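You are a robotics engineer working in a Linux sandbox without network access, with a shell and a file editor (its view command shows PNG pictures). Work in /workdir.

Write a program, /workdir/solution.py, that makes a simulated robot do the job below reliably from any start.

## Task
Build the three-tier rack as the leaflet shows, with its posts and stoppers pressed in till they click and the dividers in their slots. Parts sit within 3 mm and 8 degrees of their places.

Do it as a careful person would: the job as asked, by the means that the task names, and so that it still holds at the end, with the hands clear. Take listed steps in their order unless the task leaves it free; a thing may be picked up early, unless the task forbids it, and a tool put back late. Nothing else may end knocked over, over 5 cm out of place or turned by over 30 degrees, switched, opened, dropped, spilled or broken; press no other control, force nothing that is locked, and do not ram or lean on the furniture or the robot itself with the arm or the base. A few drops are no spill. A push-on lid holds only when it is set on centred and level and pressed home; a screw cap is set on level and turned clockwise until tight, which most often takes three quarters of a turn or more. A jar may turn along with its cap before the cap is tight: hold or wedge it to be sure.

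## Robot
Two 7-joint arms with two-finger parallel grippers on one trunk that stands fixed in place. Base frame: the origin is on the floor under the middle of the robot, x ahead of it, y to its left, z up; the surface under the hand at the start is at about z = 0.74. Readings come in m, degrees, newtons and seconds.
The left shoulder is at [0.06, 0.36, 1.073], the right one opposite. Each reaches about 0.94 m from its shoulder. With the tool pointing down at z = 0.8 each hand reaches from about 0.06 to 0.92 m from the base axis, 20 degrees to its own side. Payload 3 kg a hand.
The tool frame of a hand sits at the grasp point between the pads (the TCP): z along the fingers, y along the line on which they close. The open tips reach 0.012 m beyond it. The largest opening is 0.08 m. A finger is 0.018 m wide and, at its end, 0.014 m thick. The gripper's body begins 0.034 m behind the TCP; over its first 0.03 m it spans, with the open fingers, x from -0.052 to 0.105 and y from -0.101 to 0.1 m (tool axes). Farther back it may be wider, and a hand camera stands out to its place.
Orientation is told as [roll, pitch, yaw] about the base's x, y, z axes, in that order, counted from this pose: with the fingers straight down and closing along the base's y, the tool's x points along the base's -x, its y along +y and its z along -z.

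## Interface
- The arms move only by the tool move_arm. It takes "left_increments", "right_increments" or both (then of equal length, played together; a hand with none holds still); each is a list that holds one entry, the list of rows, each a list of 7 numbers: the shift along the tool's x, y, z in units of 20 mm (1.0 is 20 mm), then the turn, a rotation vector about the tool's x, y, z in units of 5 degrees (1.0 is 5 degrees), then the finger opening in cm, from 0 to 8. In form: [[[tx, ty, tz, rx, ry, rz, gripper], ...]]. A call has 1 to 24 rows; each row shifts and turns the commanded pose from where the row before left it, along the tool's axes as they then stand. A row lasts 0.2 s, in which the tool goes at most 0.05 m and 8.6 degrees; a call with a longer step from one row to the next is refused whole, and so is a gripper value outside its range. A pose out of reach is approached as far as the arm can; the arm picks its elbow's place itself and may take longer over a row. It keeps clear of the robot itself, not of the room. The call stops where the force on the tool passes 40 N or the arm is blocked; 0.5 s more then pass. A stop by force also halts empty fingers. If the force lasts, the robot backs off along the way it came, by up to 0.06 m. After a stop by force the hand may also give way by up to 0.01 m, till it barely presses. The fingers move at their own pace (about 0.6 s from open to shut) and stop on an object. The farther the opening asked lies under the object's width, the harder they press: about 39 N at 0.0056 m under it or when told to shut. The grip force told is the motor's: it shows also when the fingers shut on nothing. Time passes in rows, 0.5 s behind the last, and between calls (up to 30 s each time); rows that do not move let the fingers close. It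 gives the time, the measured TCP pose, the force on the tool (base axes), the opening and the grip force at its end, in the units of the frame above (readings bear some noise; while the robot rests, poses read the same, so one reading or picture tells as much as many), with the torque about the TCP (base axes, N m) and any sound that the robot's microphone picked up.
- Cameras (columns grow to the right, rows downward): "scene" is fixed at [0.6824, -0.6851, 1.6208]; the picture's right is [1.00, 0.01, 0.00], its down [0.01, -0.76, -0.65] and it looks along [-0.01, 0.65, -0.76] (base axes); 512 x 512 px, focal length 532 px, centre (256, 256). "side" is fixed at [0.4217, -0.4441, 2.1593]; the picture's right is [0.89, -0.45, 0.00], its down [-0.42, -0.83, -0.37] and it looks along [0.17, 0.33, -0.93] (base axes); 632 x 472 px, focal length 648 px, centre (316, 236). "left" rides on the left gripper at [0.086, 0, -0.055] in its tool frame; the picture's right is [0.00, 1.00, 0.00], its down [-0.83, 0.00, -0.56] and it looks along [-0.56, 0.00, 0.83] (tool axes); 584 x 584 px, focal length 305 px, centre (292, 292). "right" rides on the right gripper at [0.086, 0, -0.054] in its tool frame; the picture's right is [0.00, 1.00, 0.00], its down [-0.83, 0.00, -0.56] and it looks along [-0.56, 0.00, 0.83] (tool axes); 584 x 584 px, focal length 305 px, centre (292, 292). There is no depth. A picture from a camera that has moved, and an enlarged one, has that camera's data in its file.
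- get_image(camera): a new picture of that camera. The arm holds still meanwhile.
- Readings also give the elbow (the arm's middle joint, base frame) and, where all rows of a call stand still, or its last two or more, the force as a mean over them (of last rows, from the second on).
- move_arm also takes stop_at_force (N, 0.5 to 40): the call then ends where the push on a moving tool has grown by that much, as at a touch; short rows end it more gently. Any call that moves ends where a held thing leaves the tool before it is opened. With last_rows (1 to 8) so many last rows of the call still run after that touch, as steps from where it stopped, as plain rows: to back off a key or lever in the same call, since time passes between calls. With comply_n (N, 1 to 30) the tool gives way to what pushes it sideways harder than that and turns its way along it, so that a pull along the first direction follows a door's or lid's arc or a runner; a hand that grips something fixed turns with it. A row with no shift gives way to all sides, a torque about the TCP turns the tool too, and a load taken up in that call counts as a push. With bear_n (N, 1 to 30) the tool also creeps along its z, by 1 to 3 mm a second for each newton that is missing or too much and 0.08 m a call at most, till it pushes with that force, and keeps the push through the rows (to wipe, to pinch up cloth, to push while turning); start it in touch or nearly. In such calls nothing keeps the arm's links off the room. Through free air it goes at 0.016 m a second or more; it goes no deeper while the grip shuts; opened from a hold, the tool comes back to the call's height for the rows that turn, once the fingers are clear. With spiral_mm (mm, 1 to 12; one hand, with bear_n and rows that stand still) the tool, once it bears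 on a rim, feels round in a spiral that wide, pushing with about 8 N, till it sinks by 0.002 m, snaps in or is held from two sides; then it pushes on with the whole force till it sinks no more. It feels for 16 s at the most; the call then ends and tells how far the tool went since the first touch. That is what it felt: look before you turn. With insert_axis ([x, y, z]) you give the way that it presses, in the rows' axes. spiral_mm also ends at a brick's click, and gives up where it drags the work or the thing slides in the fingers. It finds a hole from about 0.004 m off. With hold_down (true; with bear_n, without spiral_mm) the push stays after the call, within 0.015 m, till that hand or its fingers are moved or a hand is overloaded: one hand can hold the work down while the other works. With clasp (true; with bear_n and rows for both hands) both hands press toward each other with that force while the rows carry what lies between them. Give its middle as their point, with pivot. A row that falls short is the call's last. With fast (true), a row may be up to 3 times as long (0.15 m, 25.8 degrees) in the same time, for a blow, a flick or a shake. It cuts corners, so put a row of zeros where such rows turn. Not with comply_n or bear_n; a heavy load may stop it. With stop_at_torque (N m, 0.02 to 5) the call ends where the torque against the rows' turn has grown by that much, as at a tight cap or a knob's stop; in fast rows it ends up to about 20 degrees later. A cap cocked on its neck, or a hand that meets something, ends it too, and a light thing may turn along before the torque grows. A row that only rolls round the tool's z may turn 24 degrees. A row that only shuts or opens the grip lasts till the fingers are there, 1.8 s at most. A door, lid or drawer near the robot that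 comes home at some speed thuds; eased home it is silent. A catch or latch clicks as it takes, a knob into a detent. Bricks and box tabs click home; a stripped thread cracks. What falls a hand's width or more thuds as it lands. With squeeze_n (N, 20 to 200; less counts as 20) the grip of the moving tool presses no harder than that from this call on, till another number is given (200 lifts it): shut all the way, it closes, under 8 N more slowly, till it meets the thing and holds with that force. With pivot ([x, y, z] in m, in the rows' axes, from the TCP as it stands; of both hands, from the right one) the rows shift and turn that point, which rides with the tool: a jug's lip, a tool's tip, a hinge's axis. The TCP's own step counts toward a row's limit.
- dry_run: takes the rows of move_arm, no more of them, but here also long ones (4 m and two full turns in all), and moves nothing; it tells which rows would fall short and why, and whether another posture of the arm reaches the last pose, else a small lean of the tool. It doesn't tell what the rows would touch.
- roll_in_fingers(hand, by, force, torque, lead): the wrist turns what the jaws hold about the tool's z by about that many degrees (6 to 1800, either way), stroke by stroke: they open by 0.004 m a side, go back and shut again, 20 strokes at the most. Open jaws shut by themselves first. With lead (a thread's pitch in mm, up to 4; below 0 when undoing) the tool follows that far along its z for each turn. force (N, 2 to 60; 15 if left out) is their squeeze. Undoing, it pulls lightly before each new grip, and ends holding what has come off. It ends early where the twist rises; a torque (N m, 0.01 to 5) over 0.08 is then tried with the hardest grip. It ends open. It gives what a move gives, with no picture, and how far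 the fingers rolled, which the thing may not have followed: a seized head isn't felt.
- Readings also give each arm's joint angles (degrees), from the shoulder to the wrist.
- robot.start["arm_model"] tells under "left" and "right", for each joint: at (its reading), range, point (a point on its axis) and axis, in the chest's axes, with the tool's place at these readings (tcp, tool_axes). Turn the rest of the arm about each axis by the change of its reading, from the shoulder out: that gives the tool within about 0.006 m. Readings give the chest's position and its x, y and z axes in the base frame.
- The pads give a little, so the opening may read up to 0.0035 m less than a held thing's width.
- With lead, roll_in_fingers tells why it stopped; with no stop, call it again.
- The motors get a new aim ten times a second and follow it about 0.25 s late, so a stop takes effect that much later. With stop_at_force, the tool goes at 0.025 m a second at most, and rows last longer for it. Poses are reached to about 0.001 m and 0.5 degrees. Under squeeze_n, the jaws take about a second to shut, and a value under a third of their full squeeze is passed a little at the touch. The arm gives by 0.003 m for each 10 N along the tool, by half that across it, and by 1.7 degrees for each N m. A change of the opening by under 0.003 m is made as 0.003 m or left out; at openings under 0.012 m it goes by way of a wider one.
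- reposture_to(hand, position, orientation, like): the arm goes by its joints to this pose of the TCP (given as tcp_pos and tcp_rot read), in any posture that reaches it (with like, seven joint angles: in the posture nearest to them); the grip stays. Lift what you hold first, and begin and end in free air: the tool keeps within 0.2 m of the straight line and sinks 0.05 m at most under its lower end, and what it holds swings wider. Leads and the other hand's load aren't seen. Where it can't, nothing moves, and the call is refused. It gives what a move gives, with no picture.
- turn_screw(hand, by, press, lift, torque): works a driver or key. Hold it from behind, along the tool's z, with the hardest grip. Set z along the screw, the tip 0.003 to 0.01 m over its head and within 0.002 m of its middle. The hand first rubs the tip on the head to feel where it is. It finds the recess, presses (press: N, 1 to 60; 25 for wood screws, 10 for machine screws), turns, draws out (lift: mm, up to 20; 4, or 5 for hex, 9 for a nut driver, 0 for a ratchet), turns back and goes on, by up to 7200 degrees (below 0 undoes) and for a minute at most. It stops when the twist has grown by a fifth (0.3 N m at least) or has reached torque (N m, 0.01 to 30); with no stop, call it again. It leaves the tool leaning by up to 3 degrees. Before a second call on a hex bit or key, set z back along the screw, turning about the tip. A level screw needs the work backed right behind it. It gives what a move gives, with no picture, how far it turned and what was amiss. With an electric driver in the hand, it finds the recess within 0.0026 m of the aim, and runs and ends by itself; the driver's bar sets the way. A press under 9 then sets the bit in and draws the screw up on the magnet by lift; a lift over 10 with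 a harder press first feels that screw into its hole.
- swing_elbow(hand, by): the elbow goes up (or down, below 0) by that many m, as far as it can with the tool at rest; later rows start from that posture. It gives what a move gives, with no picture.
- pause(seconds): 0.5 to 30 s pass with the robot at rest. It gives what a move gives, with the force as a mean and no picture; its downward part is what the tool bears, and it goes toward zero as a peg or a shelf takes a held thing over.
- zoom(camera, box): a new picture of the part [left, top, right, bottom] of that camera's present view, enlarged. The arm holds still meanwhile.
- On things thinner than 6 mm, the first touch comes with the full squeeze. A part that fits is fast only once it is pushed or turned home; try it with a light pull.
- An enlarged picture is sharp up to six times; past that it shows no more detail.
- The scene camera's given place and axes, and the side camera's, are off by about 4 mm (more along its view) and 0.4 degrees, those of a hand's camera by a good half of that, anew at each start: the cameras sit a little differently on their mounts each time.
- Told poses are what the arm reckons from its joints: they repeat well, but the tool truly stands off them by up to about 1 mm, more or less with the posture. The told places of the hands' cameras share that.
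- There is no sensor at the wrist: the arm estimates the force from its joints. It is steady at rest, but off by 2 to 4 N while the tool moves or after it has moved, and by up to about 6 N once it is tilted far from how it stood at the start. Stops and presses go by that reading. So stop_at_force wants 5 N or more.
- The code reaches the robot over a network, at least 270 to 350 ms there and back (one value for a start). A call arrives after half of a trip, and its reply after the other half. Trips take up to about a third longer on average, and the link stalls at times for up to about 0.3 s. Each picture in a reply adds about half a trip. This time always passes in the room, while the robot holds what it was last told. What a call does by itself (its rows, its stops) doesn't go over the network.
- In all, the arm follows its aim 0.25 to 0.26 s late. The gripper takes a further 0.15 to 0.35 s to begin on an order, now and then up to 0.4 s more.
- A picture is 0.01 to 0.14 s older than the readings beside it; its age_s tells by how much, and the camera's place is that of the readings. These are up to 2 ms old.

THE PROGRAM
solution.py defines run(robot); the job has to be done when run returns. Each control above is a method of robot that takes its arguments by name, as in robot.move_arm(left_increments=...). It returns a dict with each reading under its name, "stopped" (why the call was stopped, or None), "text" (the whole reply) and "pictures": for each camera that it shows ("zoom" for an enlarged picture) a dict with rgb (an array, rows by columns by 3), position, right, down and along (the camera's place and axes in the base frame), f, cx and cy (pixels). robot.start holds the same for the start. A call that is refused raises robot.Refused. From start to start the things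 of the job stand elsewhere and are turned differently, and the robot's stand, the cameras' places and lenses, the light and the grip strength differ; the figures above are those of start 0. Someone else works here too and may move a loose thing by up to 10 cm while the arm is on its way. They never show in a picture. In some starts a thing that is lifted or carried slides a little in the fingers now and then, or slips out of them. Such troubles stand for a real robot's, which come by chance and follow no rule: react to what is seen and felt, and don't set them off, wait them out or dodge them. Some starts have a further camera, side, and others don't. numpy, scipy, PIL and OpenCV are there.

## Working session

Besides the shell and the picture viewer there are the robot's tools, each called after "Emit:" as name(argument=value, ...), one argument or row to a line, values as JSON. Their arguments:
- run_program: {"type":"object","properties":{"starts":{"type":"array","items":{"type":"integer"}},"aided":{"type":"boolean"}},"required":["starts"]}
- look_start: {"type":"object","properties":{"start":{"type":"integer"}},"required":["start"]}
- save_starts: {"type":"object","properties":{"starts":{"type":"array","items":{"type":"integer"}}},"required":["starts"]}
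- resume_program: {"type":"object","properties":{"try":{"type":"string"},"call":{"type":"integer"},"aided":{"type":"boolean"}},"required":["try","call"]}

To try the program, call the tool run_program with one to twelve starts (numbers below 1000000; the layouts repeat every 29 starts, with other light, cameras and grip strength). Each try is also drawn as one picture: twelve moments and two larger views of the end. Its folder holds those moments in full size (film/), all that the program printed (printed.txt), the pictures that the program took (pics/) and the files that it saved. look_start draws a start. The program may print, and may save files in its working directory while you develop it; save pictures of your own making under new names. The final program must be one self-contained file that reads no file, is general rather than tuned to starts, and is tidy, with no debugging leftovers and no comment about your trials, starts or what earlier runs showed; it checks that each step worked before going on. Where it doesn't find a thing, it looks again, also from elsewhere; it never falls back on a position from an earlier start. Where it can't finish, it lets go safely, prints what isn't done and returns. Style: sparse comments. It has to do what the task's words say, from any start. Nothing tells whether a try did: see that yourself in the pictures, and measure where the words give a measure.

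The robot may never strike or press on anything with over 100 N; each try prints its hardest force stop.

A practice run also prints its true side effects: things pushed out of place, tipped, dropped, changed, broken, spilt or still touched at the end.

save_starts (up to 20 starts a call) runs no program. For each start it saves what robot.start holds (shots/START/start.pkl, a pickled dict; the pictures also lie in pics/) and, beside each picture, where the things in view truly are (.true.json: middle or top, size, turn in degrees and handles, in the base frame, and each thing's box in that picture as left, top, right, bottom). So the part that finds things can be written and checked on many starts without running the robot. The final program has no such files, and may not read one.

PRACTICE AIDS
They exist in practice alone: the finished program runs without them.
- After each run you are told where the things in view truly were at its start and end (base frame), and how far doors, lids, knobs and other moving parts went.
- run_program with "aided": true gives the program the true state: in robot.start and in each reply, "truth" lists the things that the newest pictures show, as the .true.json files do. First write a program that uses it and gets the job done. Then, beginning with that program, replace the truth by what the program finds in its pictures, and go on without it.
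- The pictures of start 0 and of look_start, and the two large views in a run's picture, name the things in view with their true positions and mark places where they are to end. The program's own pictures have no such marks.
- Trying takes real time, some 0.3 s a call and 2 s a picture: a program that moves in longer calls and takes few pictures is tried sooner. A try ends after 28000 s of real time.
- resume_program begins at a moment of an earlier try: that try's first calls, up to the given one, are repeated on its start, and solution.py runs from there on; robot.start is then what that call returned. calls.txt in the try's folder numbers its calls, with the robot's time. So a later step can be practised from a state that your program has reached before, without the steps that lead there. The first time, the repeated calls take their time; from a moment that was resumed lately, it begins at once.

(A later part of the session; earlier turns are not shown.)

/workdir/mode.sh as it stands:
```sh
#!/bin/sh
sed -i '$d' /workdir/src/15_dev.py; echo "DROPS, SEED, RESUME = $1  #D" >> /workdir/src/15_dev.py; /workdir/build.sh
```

View /tmp/tops.png

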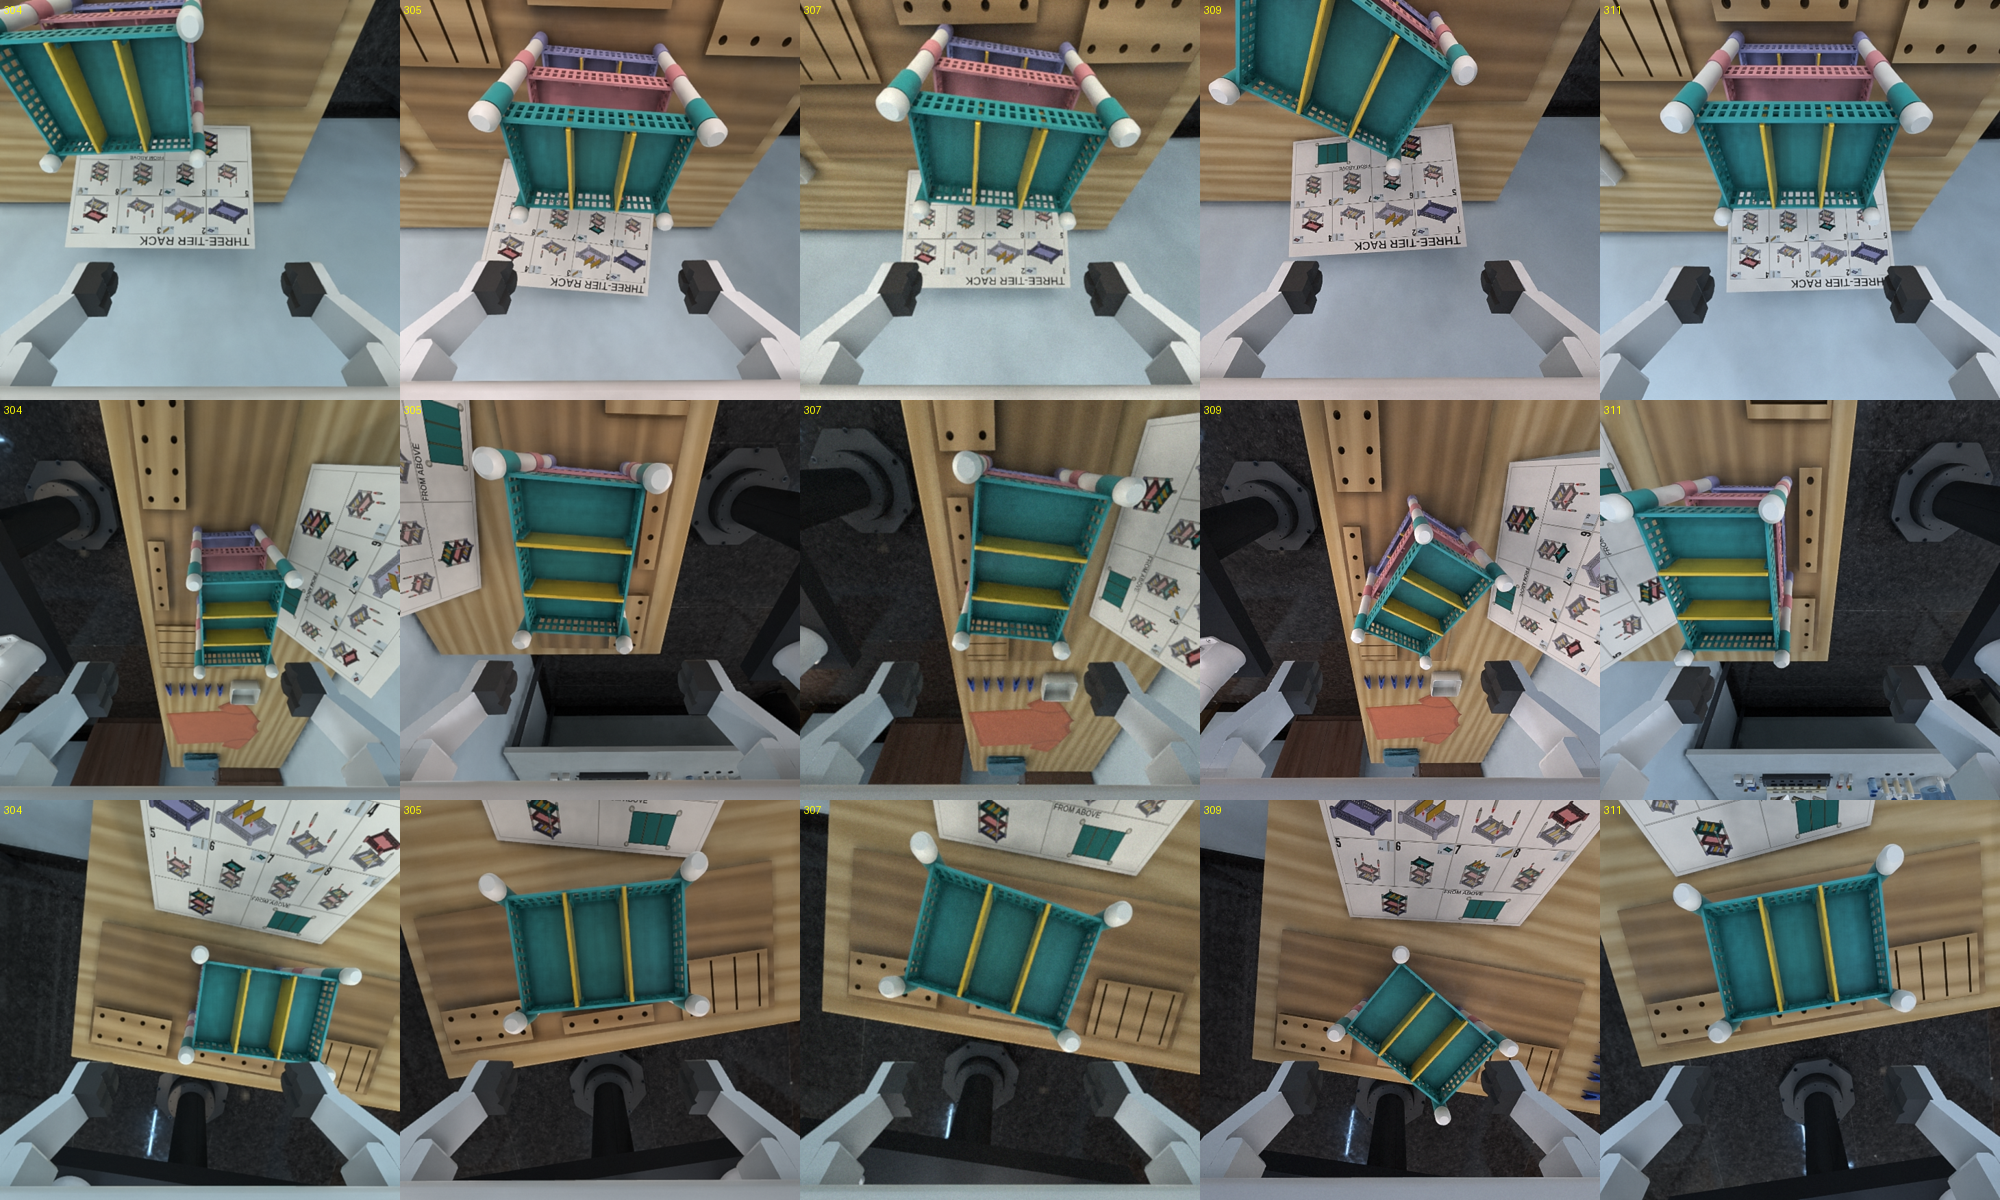

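```bash
cd /workdir && cat t_289.py; grep -n "site" solution.py; sed -n 2060,2130p solution.py; sed -n 2160,2200p solution.py; sed -n 2255,2439p solution.py
```

```text
from dev import *
import os,time
G=src(); globals().update(G); os.chdir('/tmp')
job,_=undump('/workdir/runs/055_start289/trouble0277.pkl'); b=job.bench
for a in job.arms:
    if a.held: a.held.pose=a.origin; a.held=None
job.slide=lambda *a: print('SLIDE',a[0].side,st(a[1]),a[2:])
print(job.site[:2,3],b.tray('lavender').pose[:2,3]); job.bring_back()
job,shots=undump('/workdir/runs/055_start284/search014_1.pkl'); b=job.bench
b.find_strays(shots); p=job.fallen('post')[0]; print(p.middle,lean(p.pose),job.toil(p))
pl=job.choose([p],seizes,None); print(pl and (pl.arm.side,st(pl.pick),pl.opening))
goals=[g for s in job.open_seats('post',b.tray('lavender')) for g in alike('post',s)]
pl=job.choose([p],grips,goals); print(pl and (pl.cost,pl.arm.side,st(pl.pick),pl.opening))
job.pick=lambda pl:(print('PICK',pl.cost,st(pl.pick)),pl.arm)[1]; job.lay=lambda *a:None
print(job.relay([p],goals,job.room(p)))
print(open('log.txt').read())
job,_=undump('/workdir/runs/055_start289/trouble0277.pkl'); b=job.bench
for a in job.arms:
    if a.held: a.held.pose=a.origin; a.held=None
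base=b.tray('lavender'); lane, way = job.room(base), (job.site - base.pose)[:3, 3] * (1, 1, 0)
outline = apply(base.pose, CLOUDS['tray']) * (1, 1, 0) + UP * BOARD
for k in range(11):
    o=outline+way*k/10; d=lane.tight[cell_of(o)]-BOARD; print(k,mm(d.max()),(d>MM).sum(),o[d.argmax()], mm(lane.sunk(lane.top,o)))
print([(str(t),t.middle) for t in b.loose('stopper','tray')], b.kit.pose[:2,3])
1641:        bench, shots, visited = self.bench, [], []
1644:        while spots and len(visited) < most and any(bench.missing(kind) for kind in COUNTS):
1646:            if all(np.linalg.norm(np.subtract(spot, other)) > 0.06 for other in visited):
1647:                visited.append(spot)
1650:                spots = bench.doubts[:len(visited) % 2] + spots
2008:    site = None
2035:    def choose_site(self):
2042:        sites = [(effort + 1.5 + 0.7 * len(self.covered(frame)), frame)
2045:        for cost, frame in sorted(sites + [(self.effort(base.pose), base.pose)], key=lambda site: site[0]):
2050:                best = min(best, (cost, frame), key=lambda site: site[0])
2053:    def finished(self, site, parts):
2055:        top = site @ flat(0, 0, 2 * TIER)
2184:            self.site = base.pose
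2214:        sockets = [goal for seat in PEGS for goal in alike('stopper', self.site @ flat(0, 0, 2 * TIER) @ seat)]
2217:            later = self.toil(stopper, self.finished(self.site, stoppers))
2219:                      or self.off_site() and stopper in self.covered(self.site)
2224:                if not self.relay([stopper], sockets, self.finished(self.site, others)) and needed:
2232:    def off_site(self):
2233:        shift = inverse(self.site) @ self.bench.tray(TRAYS[0]).pose
2250:        places += [(0, self.site)] * (not self.covered(self.site))
2258:        self.site = self.choose_site()
2263:        if self.off_site() and not self.covered(self.site):
2264:            self.move_base(alike('tray', self.site))
2267:        """Slides a base that has been moved away as far back toward its site as the way is free."""
2269:        lane, way = self.room(base), (self.site - base.pose)[:3, 3] * (1, 1, 0)
2336:            self.site, arm = base.pose, None
        """The roomiest level places where a small part may lie from now on."""
        top, kit = np.maximum(self.room(thing).top, later.top), self.bench.kit.pose
        size = 0.02 if thing.kind == 'stopper' else 0.04
        even = (cv2.dilate(top, disc(size + 0.008)) - top < MM) & (top - cv2.erode(top, disc(0.7 * size)) < MM)
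        even &= (top < np.minimum(self.bench.heights([]), HOLDER) + MM) & (cv2.erode(self.bench.bare, disc(0.014)) > 0)
        grid = np.array(list(itertools.product(np.arange(-0.06, 0.23, 0.005), np.arange(-0.35, 0.355, 0.005), [0])))
        holes = POST_HOLES + STOPPER_HOLES + [(x + cm / 100, y) for x, y in DIVIDER_HOLES for cm in range(-6, 7)]
        solid = np.linalg.norm(grid[:, None, :2] - np.array(holes), axis=2).min(1) > 0.021
        spots = apply(kit, grid[solid])
        spots[:, 2] = top[cell_of(spots)]
        spots = spots[even[cell_of(spots)]]
        around = sum(cv2.blur(top, (size, size)) for size in (41, 161))[cell_of(spots)] - 1.5 * spots[:, 2]
        behind, before = [], []
        for spot in spots[np.argsort(around + 0.1 * spots[:, 0])]:
            chosen = before if self.bench.in_front(spot) else behind
            if all(np.linalg.norm(spot - other) > 0.06 for other in chosen):
                chosen.append(spot)
        return [spot + UP * (RADIUS.get(thing.kind, 0) + MM) for spot in behind[:8] + before[:10]]

    def relay(self, things, sockets, later, below=np.inf):
        """Lays one of these round parts where it goes better to one of the sockets, if that can be done."""
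        kind, goals, easiest = things[0].kind, [], self.choose(things, seizes, None)
        if easiest is None:
            return False
        manners, slant = [(0, 90, 0), (4 * MM, 90, 3)], lean(easiest.thing.pose)
        if kind == 'post' and 8 < abs(slant - 90) < 70:
            # A post that leans may be let go with only one end on the table.
            manners += [(0.04 * np.sin(tilt * DEG), 90 + tilt * np.sign(slant - 90), tilt / 3) for tilt in (10, 20, 30)]
        elif slant > 140:
            # A stopper that stands on its head is only tipped so far that it falls on its side.
            manners.append((4 * MM, 112, 5))
        elif kind == 'stopper' and slant > 60:
            manners += [(1.5 * MM, tipped, 1) for tipped in (73, 81, 100, 110) if abs(tipped - slant) < 8]
        for spot, bearing in itertools.product(self.spots(easiest.thing, later), range(-20, 340, 30)):
            ghost = lying(kind, spot, bearing)
            onward = self.choose([ghost], grips, sockets, later, later)
            cost = min(onward.cost, 7) if onward else 8 + self.toil(ghost, later)
            if cost < below:
                tried = sum(np.linalg.norm(spot - place) < 0.03 for place in easiest.thing.laid)
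                cost = 2 * (cost + tried) + 5 * abs(spot[1] - easiest.thing.middle[1]) + 3 * self.bench.in_front(spot)
                goals += [(lying(kind, spot + rise * UP, bearing, tipped).pose, cost + extra)
                          for rise, tipped, extra in manners]
        plan = goals and (self.choose([easiest.thing], seizes, goals) or self.choose(things, seizes, goals))
        if plan:
            self.lay(self.pick(plan), goals)
        return bool(plan)

    def work_free(self, thing):
        """Drags a part that no grip fits one stroke toward where there is more room, if that can be done."""
        room, shell = self.room(thing), CLOUDS[thing.kind]
        core = apply(thing.pose, shell - np.clip(shell - shell.mean(0), -0.003, 0.003))
        around = cv2.blur(room.top, (101, 101)) + cv2.blur(room.wide, (15, 15))
        inside = cv2.erode(self.bench.bare, disc(0.04))
        moves = []
        for bearing in range(0, 360, 15):
            shifts = np.arange(31)[:, None] * 0.005 * flat(0, 0, 0, bearing)[:3, 0]
            under = room.top[cell_of(core + shifts[:, None])]
            caught = (under > core[:, 2] + 2 * MM).sum(1)
            for k in (4, 6, 9, 14, 22, 30):
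                ghost = moved(thing, shifts[k])
                if caught[:k + 1].max() == caught[0] and inside[cell_of(ghost.middle)]:
                    gain = around[cell_of(thing.middle)] - around[cell_of(ghost.middle)]
                    toil = self.toil(ghost, room) + 3 * (np.ptp(under[k]) > 3 * MM)
                    moves.append((min(toil, 10) + k / 30 - 60 * gain, shifts[k]))
        for cost, shift in sorted(moves, key=lambda move: move[0])[:30]:
            if thing.kind in RADIUS:
                # A round part soon rolls out from under the fingers.
                shift = shift * 0.024 / max(np.linalg.norm(np.cross(shift, thing.pose[:3, 2])), 0.024)
            ways = [(*dragged(arm, thing, shift, room), arm) for arm in self.arms]
            _, press, arm = min(ways, key=lambda way: way[0])
            if press is not None and cost < 9:
                        found[key] = cost, corner, shift
        return sorted(found.values(), key=lambda retreat: retreat[0])

    def give_room(self, thing):
        """Slides the rack aside if it is what keeps the hands from a part. It is held low so that it cannot tip."""
        bench, before = self.bench, self.room()
        base, best = bench.tray(TRAYS[0]), None
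        rack, limit = bench.stack(base), 14
        others = [part for part in bench.things if part not in rack + [thing]]
        posts = [part for part in bench.load(base) if part.kind == 'post']
        for cost, corner, shift in self.retreats(thing, others):
            if cost + 1 > limit:
                break
            after = Room(bench, others + [thing] + [moved(part, shift) for part in rack])
            cost += self.toil(thing, after)
            if cost < limit:
                plan = self.choose([base], grips, [(pose(shift) @ base.pose, 0)], before)
                ways = [(0, plan.pick, plan.arm, plan.opening)] if plan else []
                ways += [(*towed(arm, posts, shift, before, after), arm, 0.04) for arm in self.arms if posts]
                for _, grip, arm, opening in sorted(ways, key=lambda way: way[0])[:1]:
                    if grip is not None:
                        best, limit = (arm, grip, opening, corner, shift), cost
        if best:
            self.slide(*best)
            self.site = base.pose
            self.lose(thing)
        return bool(best)

    def unslot(self, thing):
        """Takes out a divider to make room round a part that fell into its tray."""
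        bench, tier = self.bench, self.bench.top_tier()
        holes = [goal for hole in bench.free_holes('divider') for goal in alike('divider', hole)]
        if bench.from_rack(thing) or thing.middle[2] < tier.pose[2, 3] or not holes:
            return False
        for divider in sorted(bench.load(tier), key=lambda part: np.linalg.norm(part.middle - thing.middle)):
            plan = divider.kind == 'divider' and self.choose([divider], grips, holes)
            if plan:
                divider.tray = None
                self.lay(self.pick(plan), holes)
                return True
        return False
        return self.move_base(goals)

    def set_base(self):
        self.site = self.choose_site()
        for _ in range(5):
            stuck = self.clear_stoppers()
            if not any(np.isfinite(self.toil(stopper)) or self.make_way(stopper) for stopper in stuck):
                break
        if self.off_site() and not self.covered(self.site):
            self.move_base(alike('tray', self.site))

    def bring_back(self):
        """Slides a base that has been moved away as far back toward its site as the way is free."""
        base = self.bench.tray(TRAYS[0])
        lane, way = self.room(base), (self.site - base.pose)[:3, 3] * (1, 1, 0)
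        shifts = np.linspace(0, 1, 11)[:, None] * way
        caught = (lane.tight[cell_of(apply(base.pose, CLOUDS['tray']) + shifts[:, None])] > BOARD + MM).sum(1)
        shift = shifts[np.maximum.accumulate(caught) == caught[0]][-1]
        plan = np.linalg.norm(shift) > 0.025 and self.choose([base], grips, [(pose(shift) @ base.pose, 0)])
        if plan:
            self.slide(plan.arm, plan.pick, plan.opening, shift)

    def open_seats(self, kind, tier):
        """The poses of the seats that are still empty, the farthest first."""
        seats = [tier.pose @ seat for seat in SEATS[kind]]
        filled = [part.pose[:3, 3] for part in self.bench.load(tier)]
        seats = [seat for seat in seats if all(np.linalg.norm(place - seat[:3, 3]) > 0.01 for place in filled)]
        return sorted(seats, key=lambda seat: -np.linalg.norm(seat[:3, 3] - self.left.shoulder))

    def fetch(self, kind, tier, goals):
        """Takes up a part in such a way that it can go to one of the goals."""
        things = self.bench.loose(kind)
        if kind == 'tray':
            things = [thing for thing in things if TRAYS.index(thing.colour) == TRAYS.index(tier.colour) + 1]
        if not things:
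            raise Trouble(f'a {kind} has gone out of sight')
        fallen = [thing for thing in self.fallen(kind) if kind != 'stopper' or not self.bench.from_rack(thing)]
        plan = self.choose(fallen, seizes, None) if kind == 'divider' else None
        if plan:
            return self.pick(plan)
        # The dividers next to the rack go first, as it will soon stand in their way.
        nearest = [min(things, key=self.bench.from_rack)] * (kind == 'divider')
        for group in (fallen, nearest, things):
            group = [thing for thing in group if thing.upright or kind != 'divider']
            for _ in range(4 * bool(group)):
                plan = self.choose(group, grips, goals)
                loose = [thing for thing in group if kind in RADIUS and not (plan and thing.upright)]
                if plan and (plan.cost < 4.5 or plan.thing.upright) or not loose:
                    break
                later = self.room(loose[0] if len(loose) == 1 else None)
                if not self.relay(loose, goals, later, plan.cost - 1 if plan else np.inf):
                    break
            else:
                plan = self.choose(group, grips, goals)
            if plan:
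                return self.pick(plan)
        if not self.free_one(self.fallen(kind)):
            any(map(self.give_room, [thing for thing in things if thing.upright]))
        raise Trouble(f'no {kind} can be brought to its place')

    def fill(self, kind, colour):
        """Fits one more part of a kind to the tier of this colour."""
        bench = self.bench
        self.hunt('tray')
        if not bench.loose(kind):
            self.hunt(kind)
        base, tier = bench.tray(TRAYS[0]), bench.tray(colour)
        arm = next((arm for arm in self.arms if arm.held), None)
        if not arm or arm.held is base or arm.held.kind != kind:
            if arm:
                self.put_back(arm)
            for thing, seat in itertools.product(bench.loose(kind), self.open_seats(kind, tier)):
                if kind in RADIUS and (np.abs(thing.pose - seat)[:3, 3] < (4 * MM, 4 * MM, PEG)).all():
                    return self.press_in(thing, tier, seat)
            if kind == 'post' and len(self.open_seats(kind, tier)) == len(PEGS):
                # What has got beside the rack meanwhile is out of reach once the posts stand.
                self.review()
            if not bench.load(base):
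                self.set_base()
            elif base is bench.top_tier():
                self.bring_back()
            self.site, arm = base.pose, None
            for _ in range(0 if kind == 'stopper' else 4):
                if not any(map(self.pull_in, self.clear_stoppers())):
                    break
            for attempt in range(8):
                if self.choose(self.fallen(kind), seizes, None) or not self.free_one(self.fallen(kind), attempt):
                    break
        seats = self.open_seats(kind, tier)
        order = {'post': 10, 'divider': 2}.get(kind, 0)
        goals = [goal for k, seat in enumerate(seats) for goal in alike(kind, seat, order * k)]
        arm = arm or self.fetch(kind, tier, goals)
        if kind == 'divider' and arm.width > 0.02:
            arm = self.pass_over(arm, goals)
        if kind == 'stopper' and bench.in_front(arm.held.middle):
            self.draw_in(arm)
        return self.place(arm, goals, tier)

    def put_back(self, arm):
        """Sets the held part down where it came from, in its holder, or else on a free spot."""
        thing = arm.held
        goals = [(arm.origin, 0.0)]
        goals += [goal for hole in self.bench.free_holes(thing.kind) for goal in alike(thing.kind, hole, 2)]
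        lowest = thing.middle[2] - apply(thing.pose, CLOUDS[thing.kind])[:, 2].min() - RADIUS.get(thing.kind, 0)
        goals += [(pose(spot + UP * lowest - thing.middle) @ thing.pose, 20) for spot in self.spots(thing, self.room())]
        self.lay(arm, goals)

    def recover(self, afresh):
        """Lifts the hands clear and finds what was dropped. Afresh, it also empties them and checks the table."""
        for arm in self.arms:
            if not arm.held and arm.opening < 0.01:
                arm.release(min(max(arm.clearance, arm.width + 0.012), 0.08))
            room = self.room()
            depth = room.sunk(room.wide, apply(arm.tool, hand_cloud(arm.opening, arm.held, arm.hold))) + LIFT
            if depth > 0:
                arm.follow(paced([arm.stance, raised(arm.stance, min(depth, 0.04))], 0.01))
        for arm in self.arms:
            thing, arm.dropped = arm.dropped, None
            if thing:
                self.lose(thing)
            if arm.held and afresh:
                self.put_back(arm)
        if afresh and self.bench.kit:
            self.review()

    def persist(self, step, *arguments):
        for attempt in range(9):
            try:
                if attempt:
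                    self.recover(attempt % 3 == 0)
                return step(*arguments)
            except (Trouble, ValueError) as trouble:
                reason = trouble
                print(f'Trying again, as {trouble}.')
        raise GiveUp(reason)

    def unfinished(self):
        return [(kind, colour) for kind, colour in STEPS
                if self.bench.tray(colour) is None or self.open_seats(kind, self.bench.tray(colour))]

    def look_over(self):
        """Checks from several sides that the parts of the top tier have stayed in their places."""
        tier = self.bench.top_tier()
        shots = self.look_round(*tier.middle[:2])
        self.bench.find_rack(shots)
        for thing in self.bench.load(tier):
            if not self.seated(shots, thing, 7) and not self.seated(self.look_round(*thing.middle[:2]), thing, 7):
                print(f'A {thing} is no longer seen in its place.')
                self.lose(thing)

    def build(self):
        self.persist(self.survey)
        for _ in range(40):
            self.persist(self.fill, *self.unfinished()[0])
            if not self.unfinished():
                self.persist(self.look_over)
            if not self.unfinished():
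                return
        raise GiveUp('the parts do not stay in place')

    def withdraw(self):
        """Sets down whatever is still held, and takes the hands away."""
        for arm, attempt in itertools.product(self.arms, range(3)):
            try:
                if arm.held and attempt < 2:
                    self.put_back(arm)
                elif arm.held:
                    arm.lower(arm.stance[2] - TABLE, 7, 0.005)
                if arm.opening < 0.01:
                    arm.release(min(arm.width + 0.012, 0.08))
                self.park(arm)
            except Trouble as trouble:
                print(f'While clearing up, {trouble}.')


def run(robot):
    job = Job(robot)
    try:
        job.build()
        print('The rack is built.')
    except GiveUp as reason:
        steps = ', '.join(f'the {"next tray" if kind == "tray" else kind + "s"} on the {colour} tray'
                          for kind, colour in job.unfinished())
        print(f'The rack is not finished, as {reason}. Not complete: {steps or "the last check"}.')
    job.withdraw()
```

```bash
cd /workdir && ./mode.sh "{}, 0, '/workdir/runs/055_start289'"; grep -n -i -B6 -A3 "trouble\|not where" runs/055_start289/log.txt | sed -n 1,30p | cut -c1-220
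```

```text
2559 solution.py
153-      t264 r (0.7284 0.0702 0.9400 -0.2 -0.2 -15.0) err [0.1, -0.4, 0.1] [-0.1, -0.2, -0.0] F [0.8, -1.4, -0.2] w 0.08 q [44, 48, -15, 71, 3, 50, 34] elbow  
154-      t266 r (0.7281 0.0705 0.9398 -0.2 -0.2 -15.0) err [-0.2, -0.1, -0.1] [-0.1, -0.2, -0.0] F [0.0, -1.3, 0.8] w 0.08 q [34, 47, 0, 71, -11, 50, 40] elbow  
155-      t271 r (0.7285 0.0181 0.9484 90.0 0.1 -0.1) err [0.2, 0.4, 0.0] [0.0, 0.1, -0.1] F [-0.5, -2.5, 0.1] w 0.08 q [18, 50, 18, 62, -15, 70, -54]   
156-      t272 r (0.7286 0.0181 0.9491 90.0 0.2 0.1) err [0.2, 0.3, 0.7] [-0.0, 0.2, 0.1] F [2.0, -0.7, -1.2] w 0.08 q [30, 49, 0, 62, 0, 69, -61] elbow  
157-      t277 r (0.7261 0.0820 0.9399 170.1 0.1 24.8) err [-0.3, 0.2, -0.1] [0.1, 0.1, -0.2] F [0.0, -1.3, 0.4] w 0.08 q [34, 46, 3, 74, -28, 46, -117]   
158-   rack moved [74.4, -7.2, 0.0, -0.0, -0.0, 4.4]
159:TROUBLE the lavender tray is not where it was 
160-STEP divider lavender [0.8014 0.1753 0.7532]
161:TROUBLE the yellow divider cannot be set down as it is held 
162-STEP divider lavender [0.8014 0.1753 0.7532]
163:TROUBLE the yellow divider cannot be set down as it is held 
164-   aim (0.6978 -0.1695 0.7810 -181.6 -0.0 22.0) 1.8
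165-      t284 r (0.6152 -0.4919 1.0888 20.1 0.2 1.3) err [0.0, -0.3, -0.7] [-0.4, 0.2, -0.3] F [1.2, -0.8, -0.8] w 0.08 q [4, 4, -18, 111, 1, 67, -34]   
166-      t286 r (0.5993 -0.5704 1.1101 -0.1 0.0 0.1) err [-0.7, -0.4, 0.1] [-0.1, 0.0, 0.1] F [0.9, -0.7, 0.4] w 0.08 q [0, 4, -22, 108, 2, 68, -22]   
--
484-      t741 l (0.7455 0.3743 0.8537 -45.0 0.1 -22.0) err [0.3, -0.6, 0.1] [0.0, 0.1, -0.0] F [-0.4, 0.4, 1.1] w 0.032 q [-7, 35, 5, 106, 30, 27, -74]   
485-      t743 l (0.7457 0.3754 0.8201 -45.0 0.1 -22.0) err [0.5, 0.5, -0.5] [0.0, 0.1, -0.0] F [-0.2, 0.4, 1.0] w 0.032 q [-8, 39, 6, 105, 32, 24, -76] {'stop_at_force': 10}  
486-      t744 l (0.7457 0.3753 0.8203 -45.0 0.1 -22.0) err [0.3, 0.2, -0.1] [0.0, 0.1, -0.0] F [-0.2, 0.3, 1.2] w 0.0179 q [-8, 39, 6, 105, 32, 24, -76]   
487-      t746 l (0.7454 0.3749 0.8501 -45.0 0.1 -22.0) err [-0.1, -0.2, -0.3] [0.0, 0.0, -0.0] F [-1.2, 1.6, -2.9] w 0.0086 q [-7, 36, 5, 106, 30, 27, -74]   
488-      t748 l (0.7454 0.3752 0.8456 -45.0 0.1 -22.0) err [-0.1, 0.1, 25.3] [0.0, 0.0, -0.0] F [0.2, 0.3, 1.9] w 0.0086 q [-7, 36, 5, 106, 30, 26, -74] {'stop_at_force': 7} stopped in row 4 (left hand): the force on th
489-      t749 l (0.7453 0.3751 0.8455 -45.0 0.1 -22.0) err [-0.1, -0.1, -0.1] [0.0, 0.0, 0.0] F [0.2, 0.2, 2.0] w 0.0316 q [-7, 36, 5, 106, 30, 26, -74]   
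490:TROUBLE the white post has slid down to its pin 
491-      t751 l (0.7452 0.3742 0.8768 -45.0 0.1 -21.9) err [-0.2, -1.0, -0.4] [-0.0, 0.0, 0.1] F [0.1, 0.6, -1.6] w 0.0316 q [-7, 33, 4, 106, 29, 29, -72]   
492-STEP post pink [0.8671 0.2439 0.8803]
493-pick white post at [0.7452 0.3749 0.7971] left cost 5.05 (0.7452 0.3749 0.8206 -45.0 0.0 -22.0)
--
627-      t936 l (0.7751 0.1063 0.9953 -176.7 -0.2 38.0) err [0.0, -0.1, 0.0] [0.0, 0.0, 0.0] F [-2.1, 1.0, 2.3] w 0.0199 q [25, 30, -7, 100, -36, 19, -125]   
628-      t938 l (0.7753 0.1070 1.0395 -176.6 -0.2 38.0) err [0.2, 0.6, -0.8] [0.1, 0.0, 0.0] F [-2.1, 1.2, -1.5] w 0.0199 q [24, 26, -4, 99, -33, 23, -129]   
629-   seated yellow divider 264 1.0 [-0.5, -0.3, 0.4, -0.0, 0.1, 0.1]
630-   picture v046_done_divider
```

Emit:
resume_program(
  try="055_start289",
  call=128,
)

```text
start 289: the program ran to its end; ended at 1570 s after 590 calls; force stops 0; side effects: none; picture: runs/058_start289/film.png
truly, at the start (base frame, m): lavender rack tray middle [0.862, 0.063, 0.769], turned -39.0 degrees; pink rack tray middle [0.883, 0.333, 0.769], turned -92.0 degrees; teal rack tray middle [0.875, -0.197, 0.769], turned -92.0 degrees; yellow divider middle [0.714, -0.118, 0.769], turned -92.0 degrees; yellow divider middle [0.713, -0.17, 0.769], turned -92.0 degrees; yellow divider middle [0.711, -0.222, 0.769], turned -92.0 degrees; yellow divider middle [0.71, -0.274, 0.769], turned -92.0 degrees; white rack post middle [0.692, 0.428, 0.796], turned 178.0 degrees; white rack post middle [0.691, 0.376, 0.796], turned 178.0 degrees; white rack post middle [0.689, 0.324, 0.796], turned 178.0 degrees; white rack post middle [0.688, 0.272, 0.796], turned 178.0 degrees; white rack post middle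 [0.747, 0.426, 0.796], turned 178.0 degrees; white rack post middle [0.746, 0.374, 0.796], turned 178.0 degrees; white rack post middle [0.744, 0.322, 0.796], turned 178.0 degrees; white rack post middle [0.743, 0.27, 0.796], turned 178.0 degrees; white corner stopper middle [0.683, 0.202, 0.76], turned -19.0 degrees
truly, at the end (base frame, m): lavender rack tray middle [0.794, 0.069, 0.769], turned -87.0 degrees; pink rack tray middle [0.795, 0.07, 0.874], turned -87.0 degrees; teal rack tray middle [0.795, 0.071, 0.979], turned -87.0 degrees; yellow divider middle [0.796, 0.038, 0.773], turned -87.0 degrees; yellow divider middle [0.793, 0.101, 0.773], turned -87.0 degrees; yellow divider middle [0.797, 0.039, 0.983], turned 93.0 degrees; yellow divider middle [0.793, 0.101, 0.983], turned 93.0 degrees; white rack post middle [0.869, -0.026, 0.821], turned -163.0 degrees; white rack post middle [0.731, -0.033, 0.821], turned -178.0 degrees; white rack post middle [0.869, -0.025, 0.926], turned -151.0 degrees; white rack post middle [0.731, -0.033, 0.926], turned -178.0 degrees; white rack post middle [0.858, 0.172, 0.821], turned 166.0 degrees; white rack post middle [0.72, 0.164, 0.821], turned -178.0 degrees; white rack post middle [0.858, 0.173, 0.926], turned -163.0 degrees; white rack post middle [0.72, 0.165, 0.926], turned -178.0 degrees; white corner stopper middle [0.731, -0.032, 1.002], turned -83.0 degrees
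Trying again, as the yellow divider cannot be set down as it is held.
Trying again, as the yellow divider cannot be set down as it is held.
Trying again, as the yellow divider cannot be set down as it is held.
Trying again, as the left arm falls short.
Trying again, as the yellow divider cannot be set down as it is held.
Trying again, as the yellow divider cannot be set down as it is held.
Trying again, as the pink tray slipped out.
Trying again, as the white stopper slipped out.
The rack is built.
```

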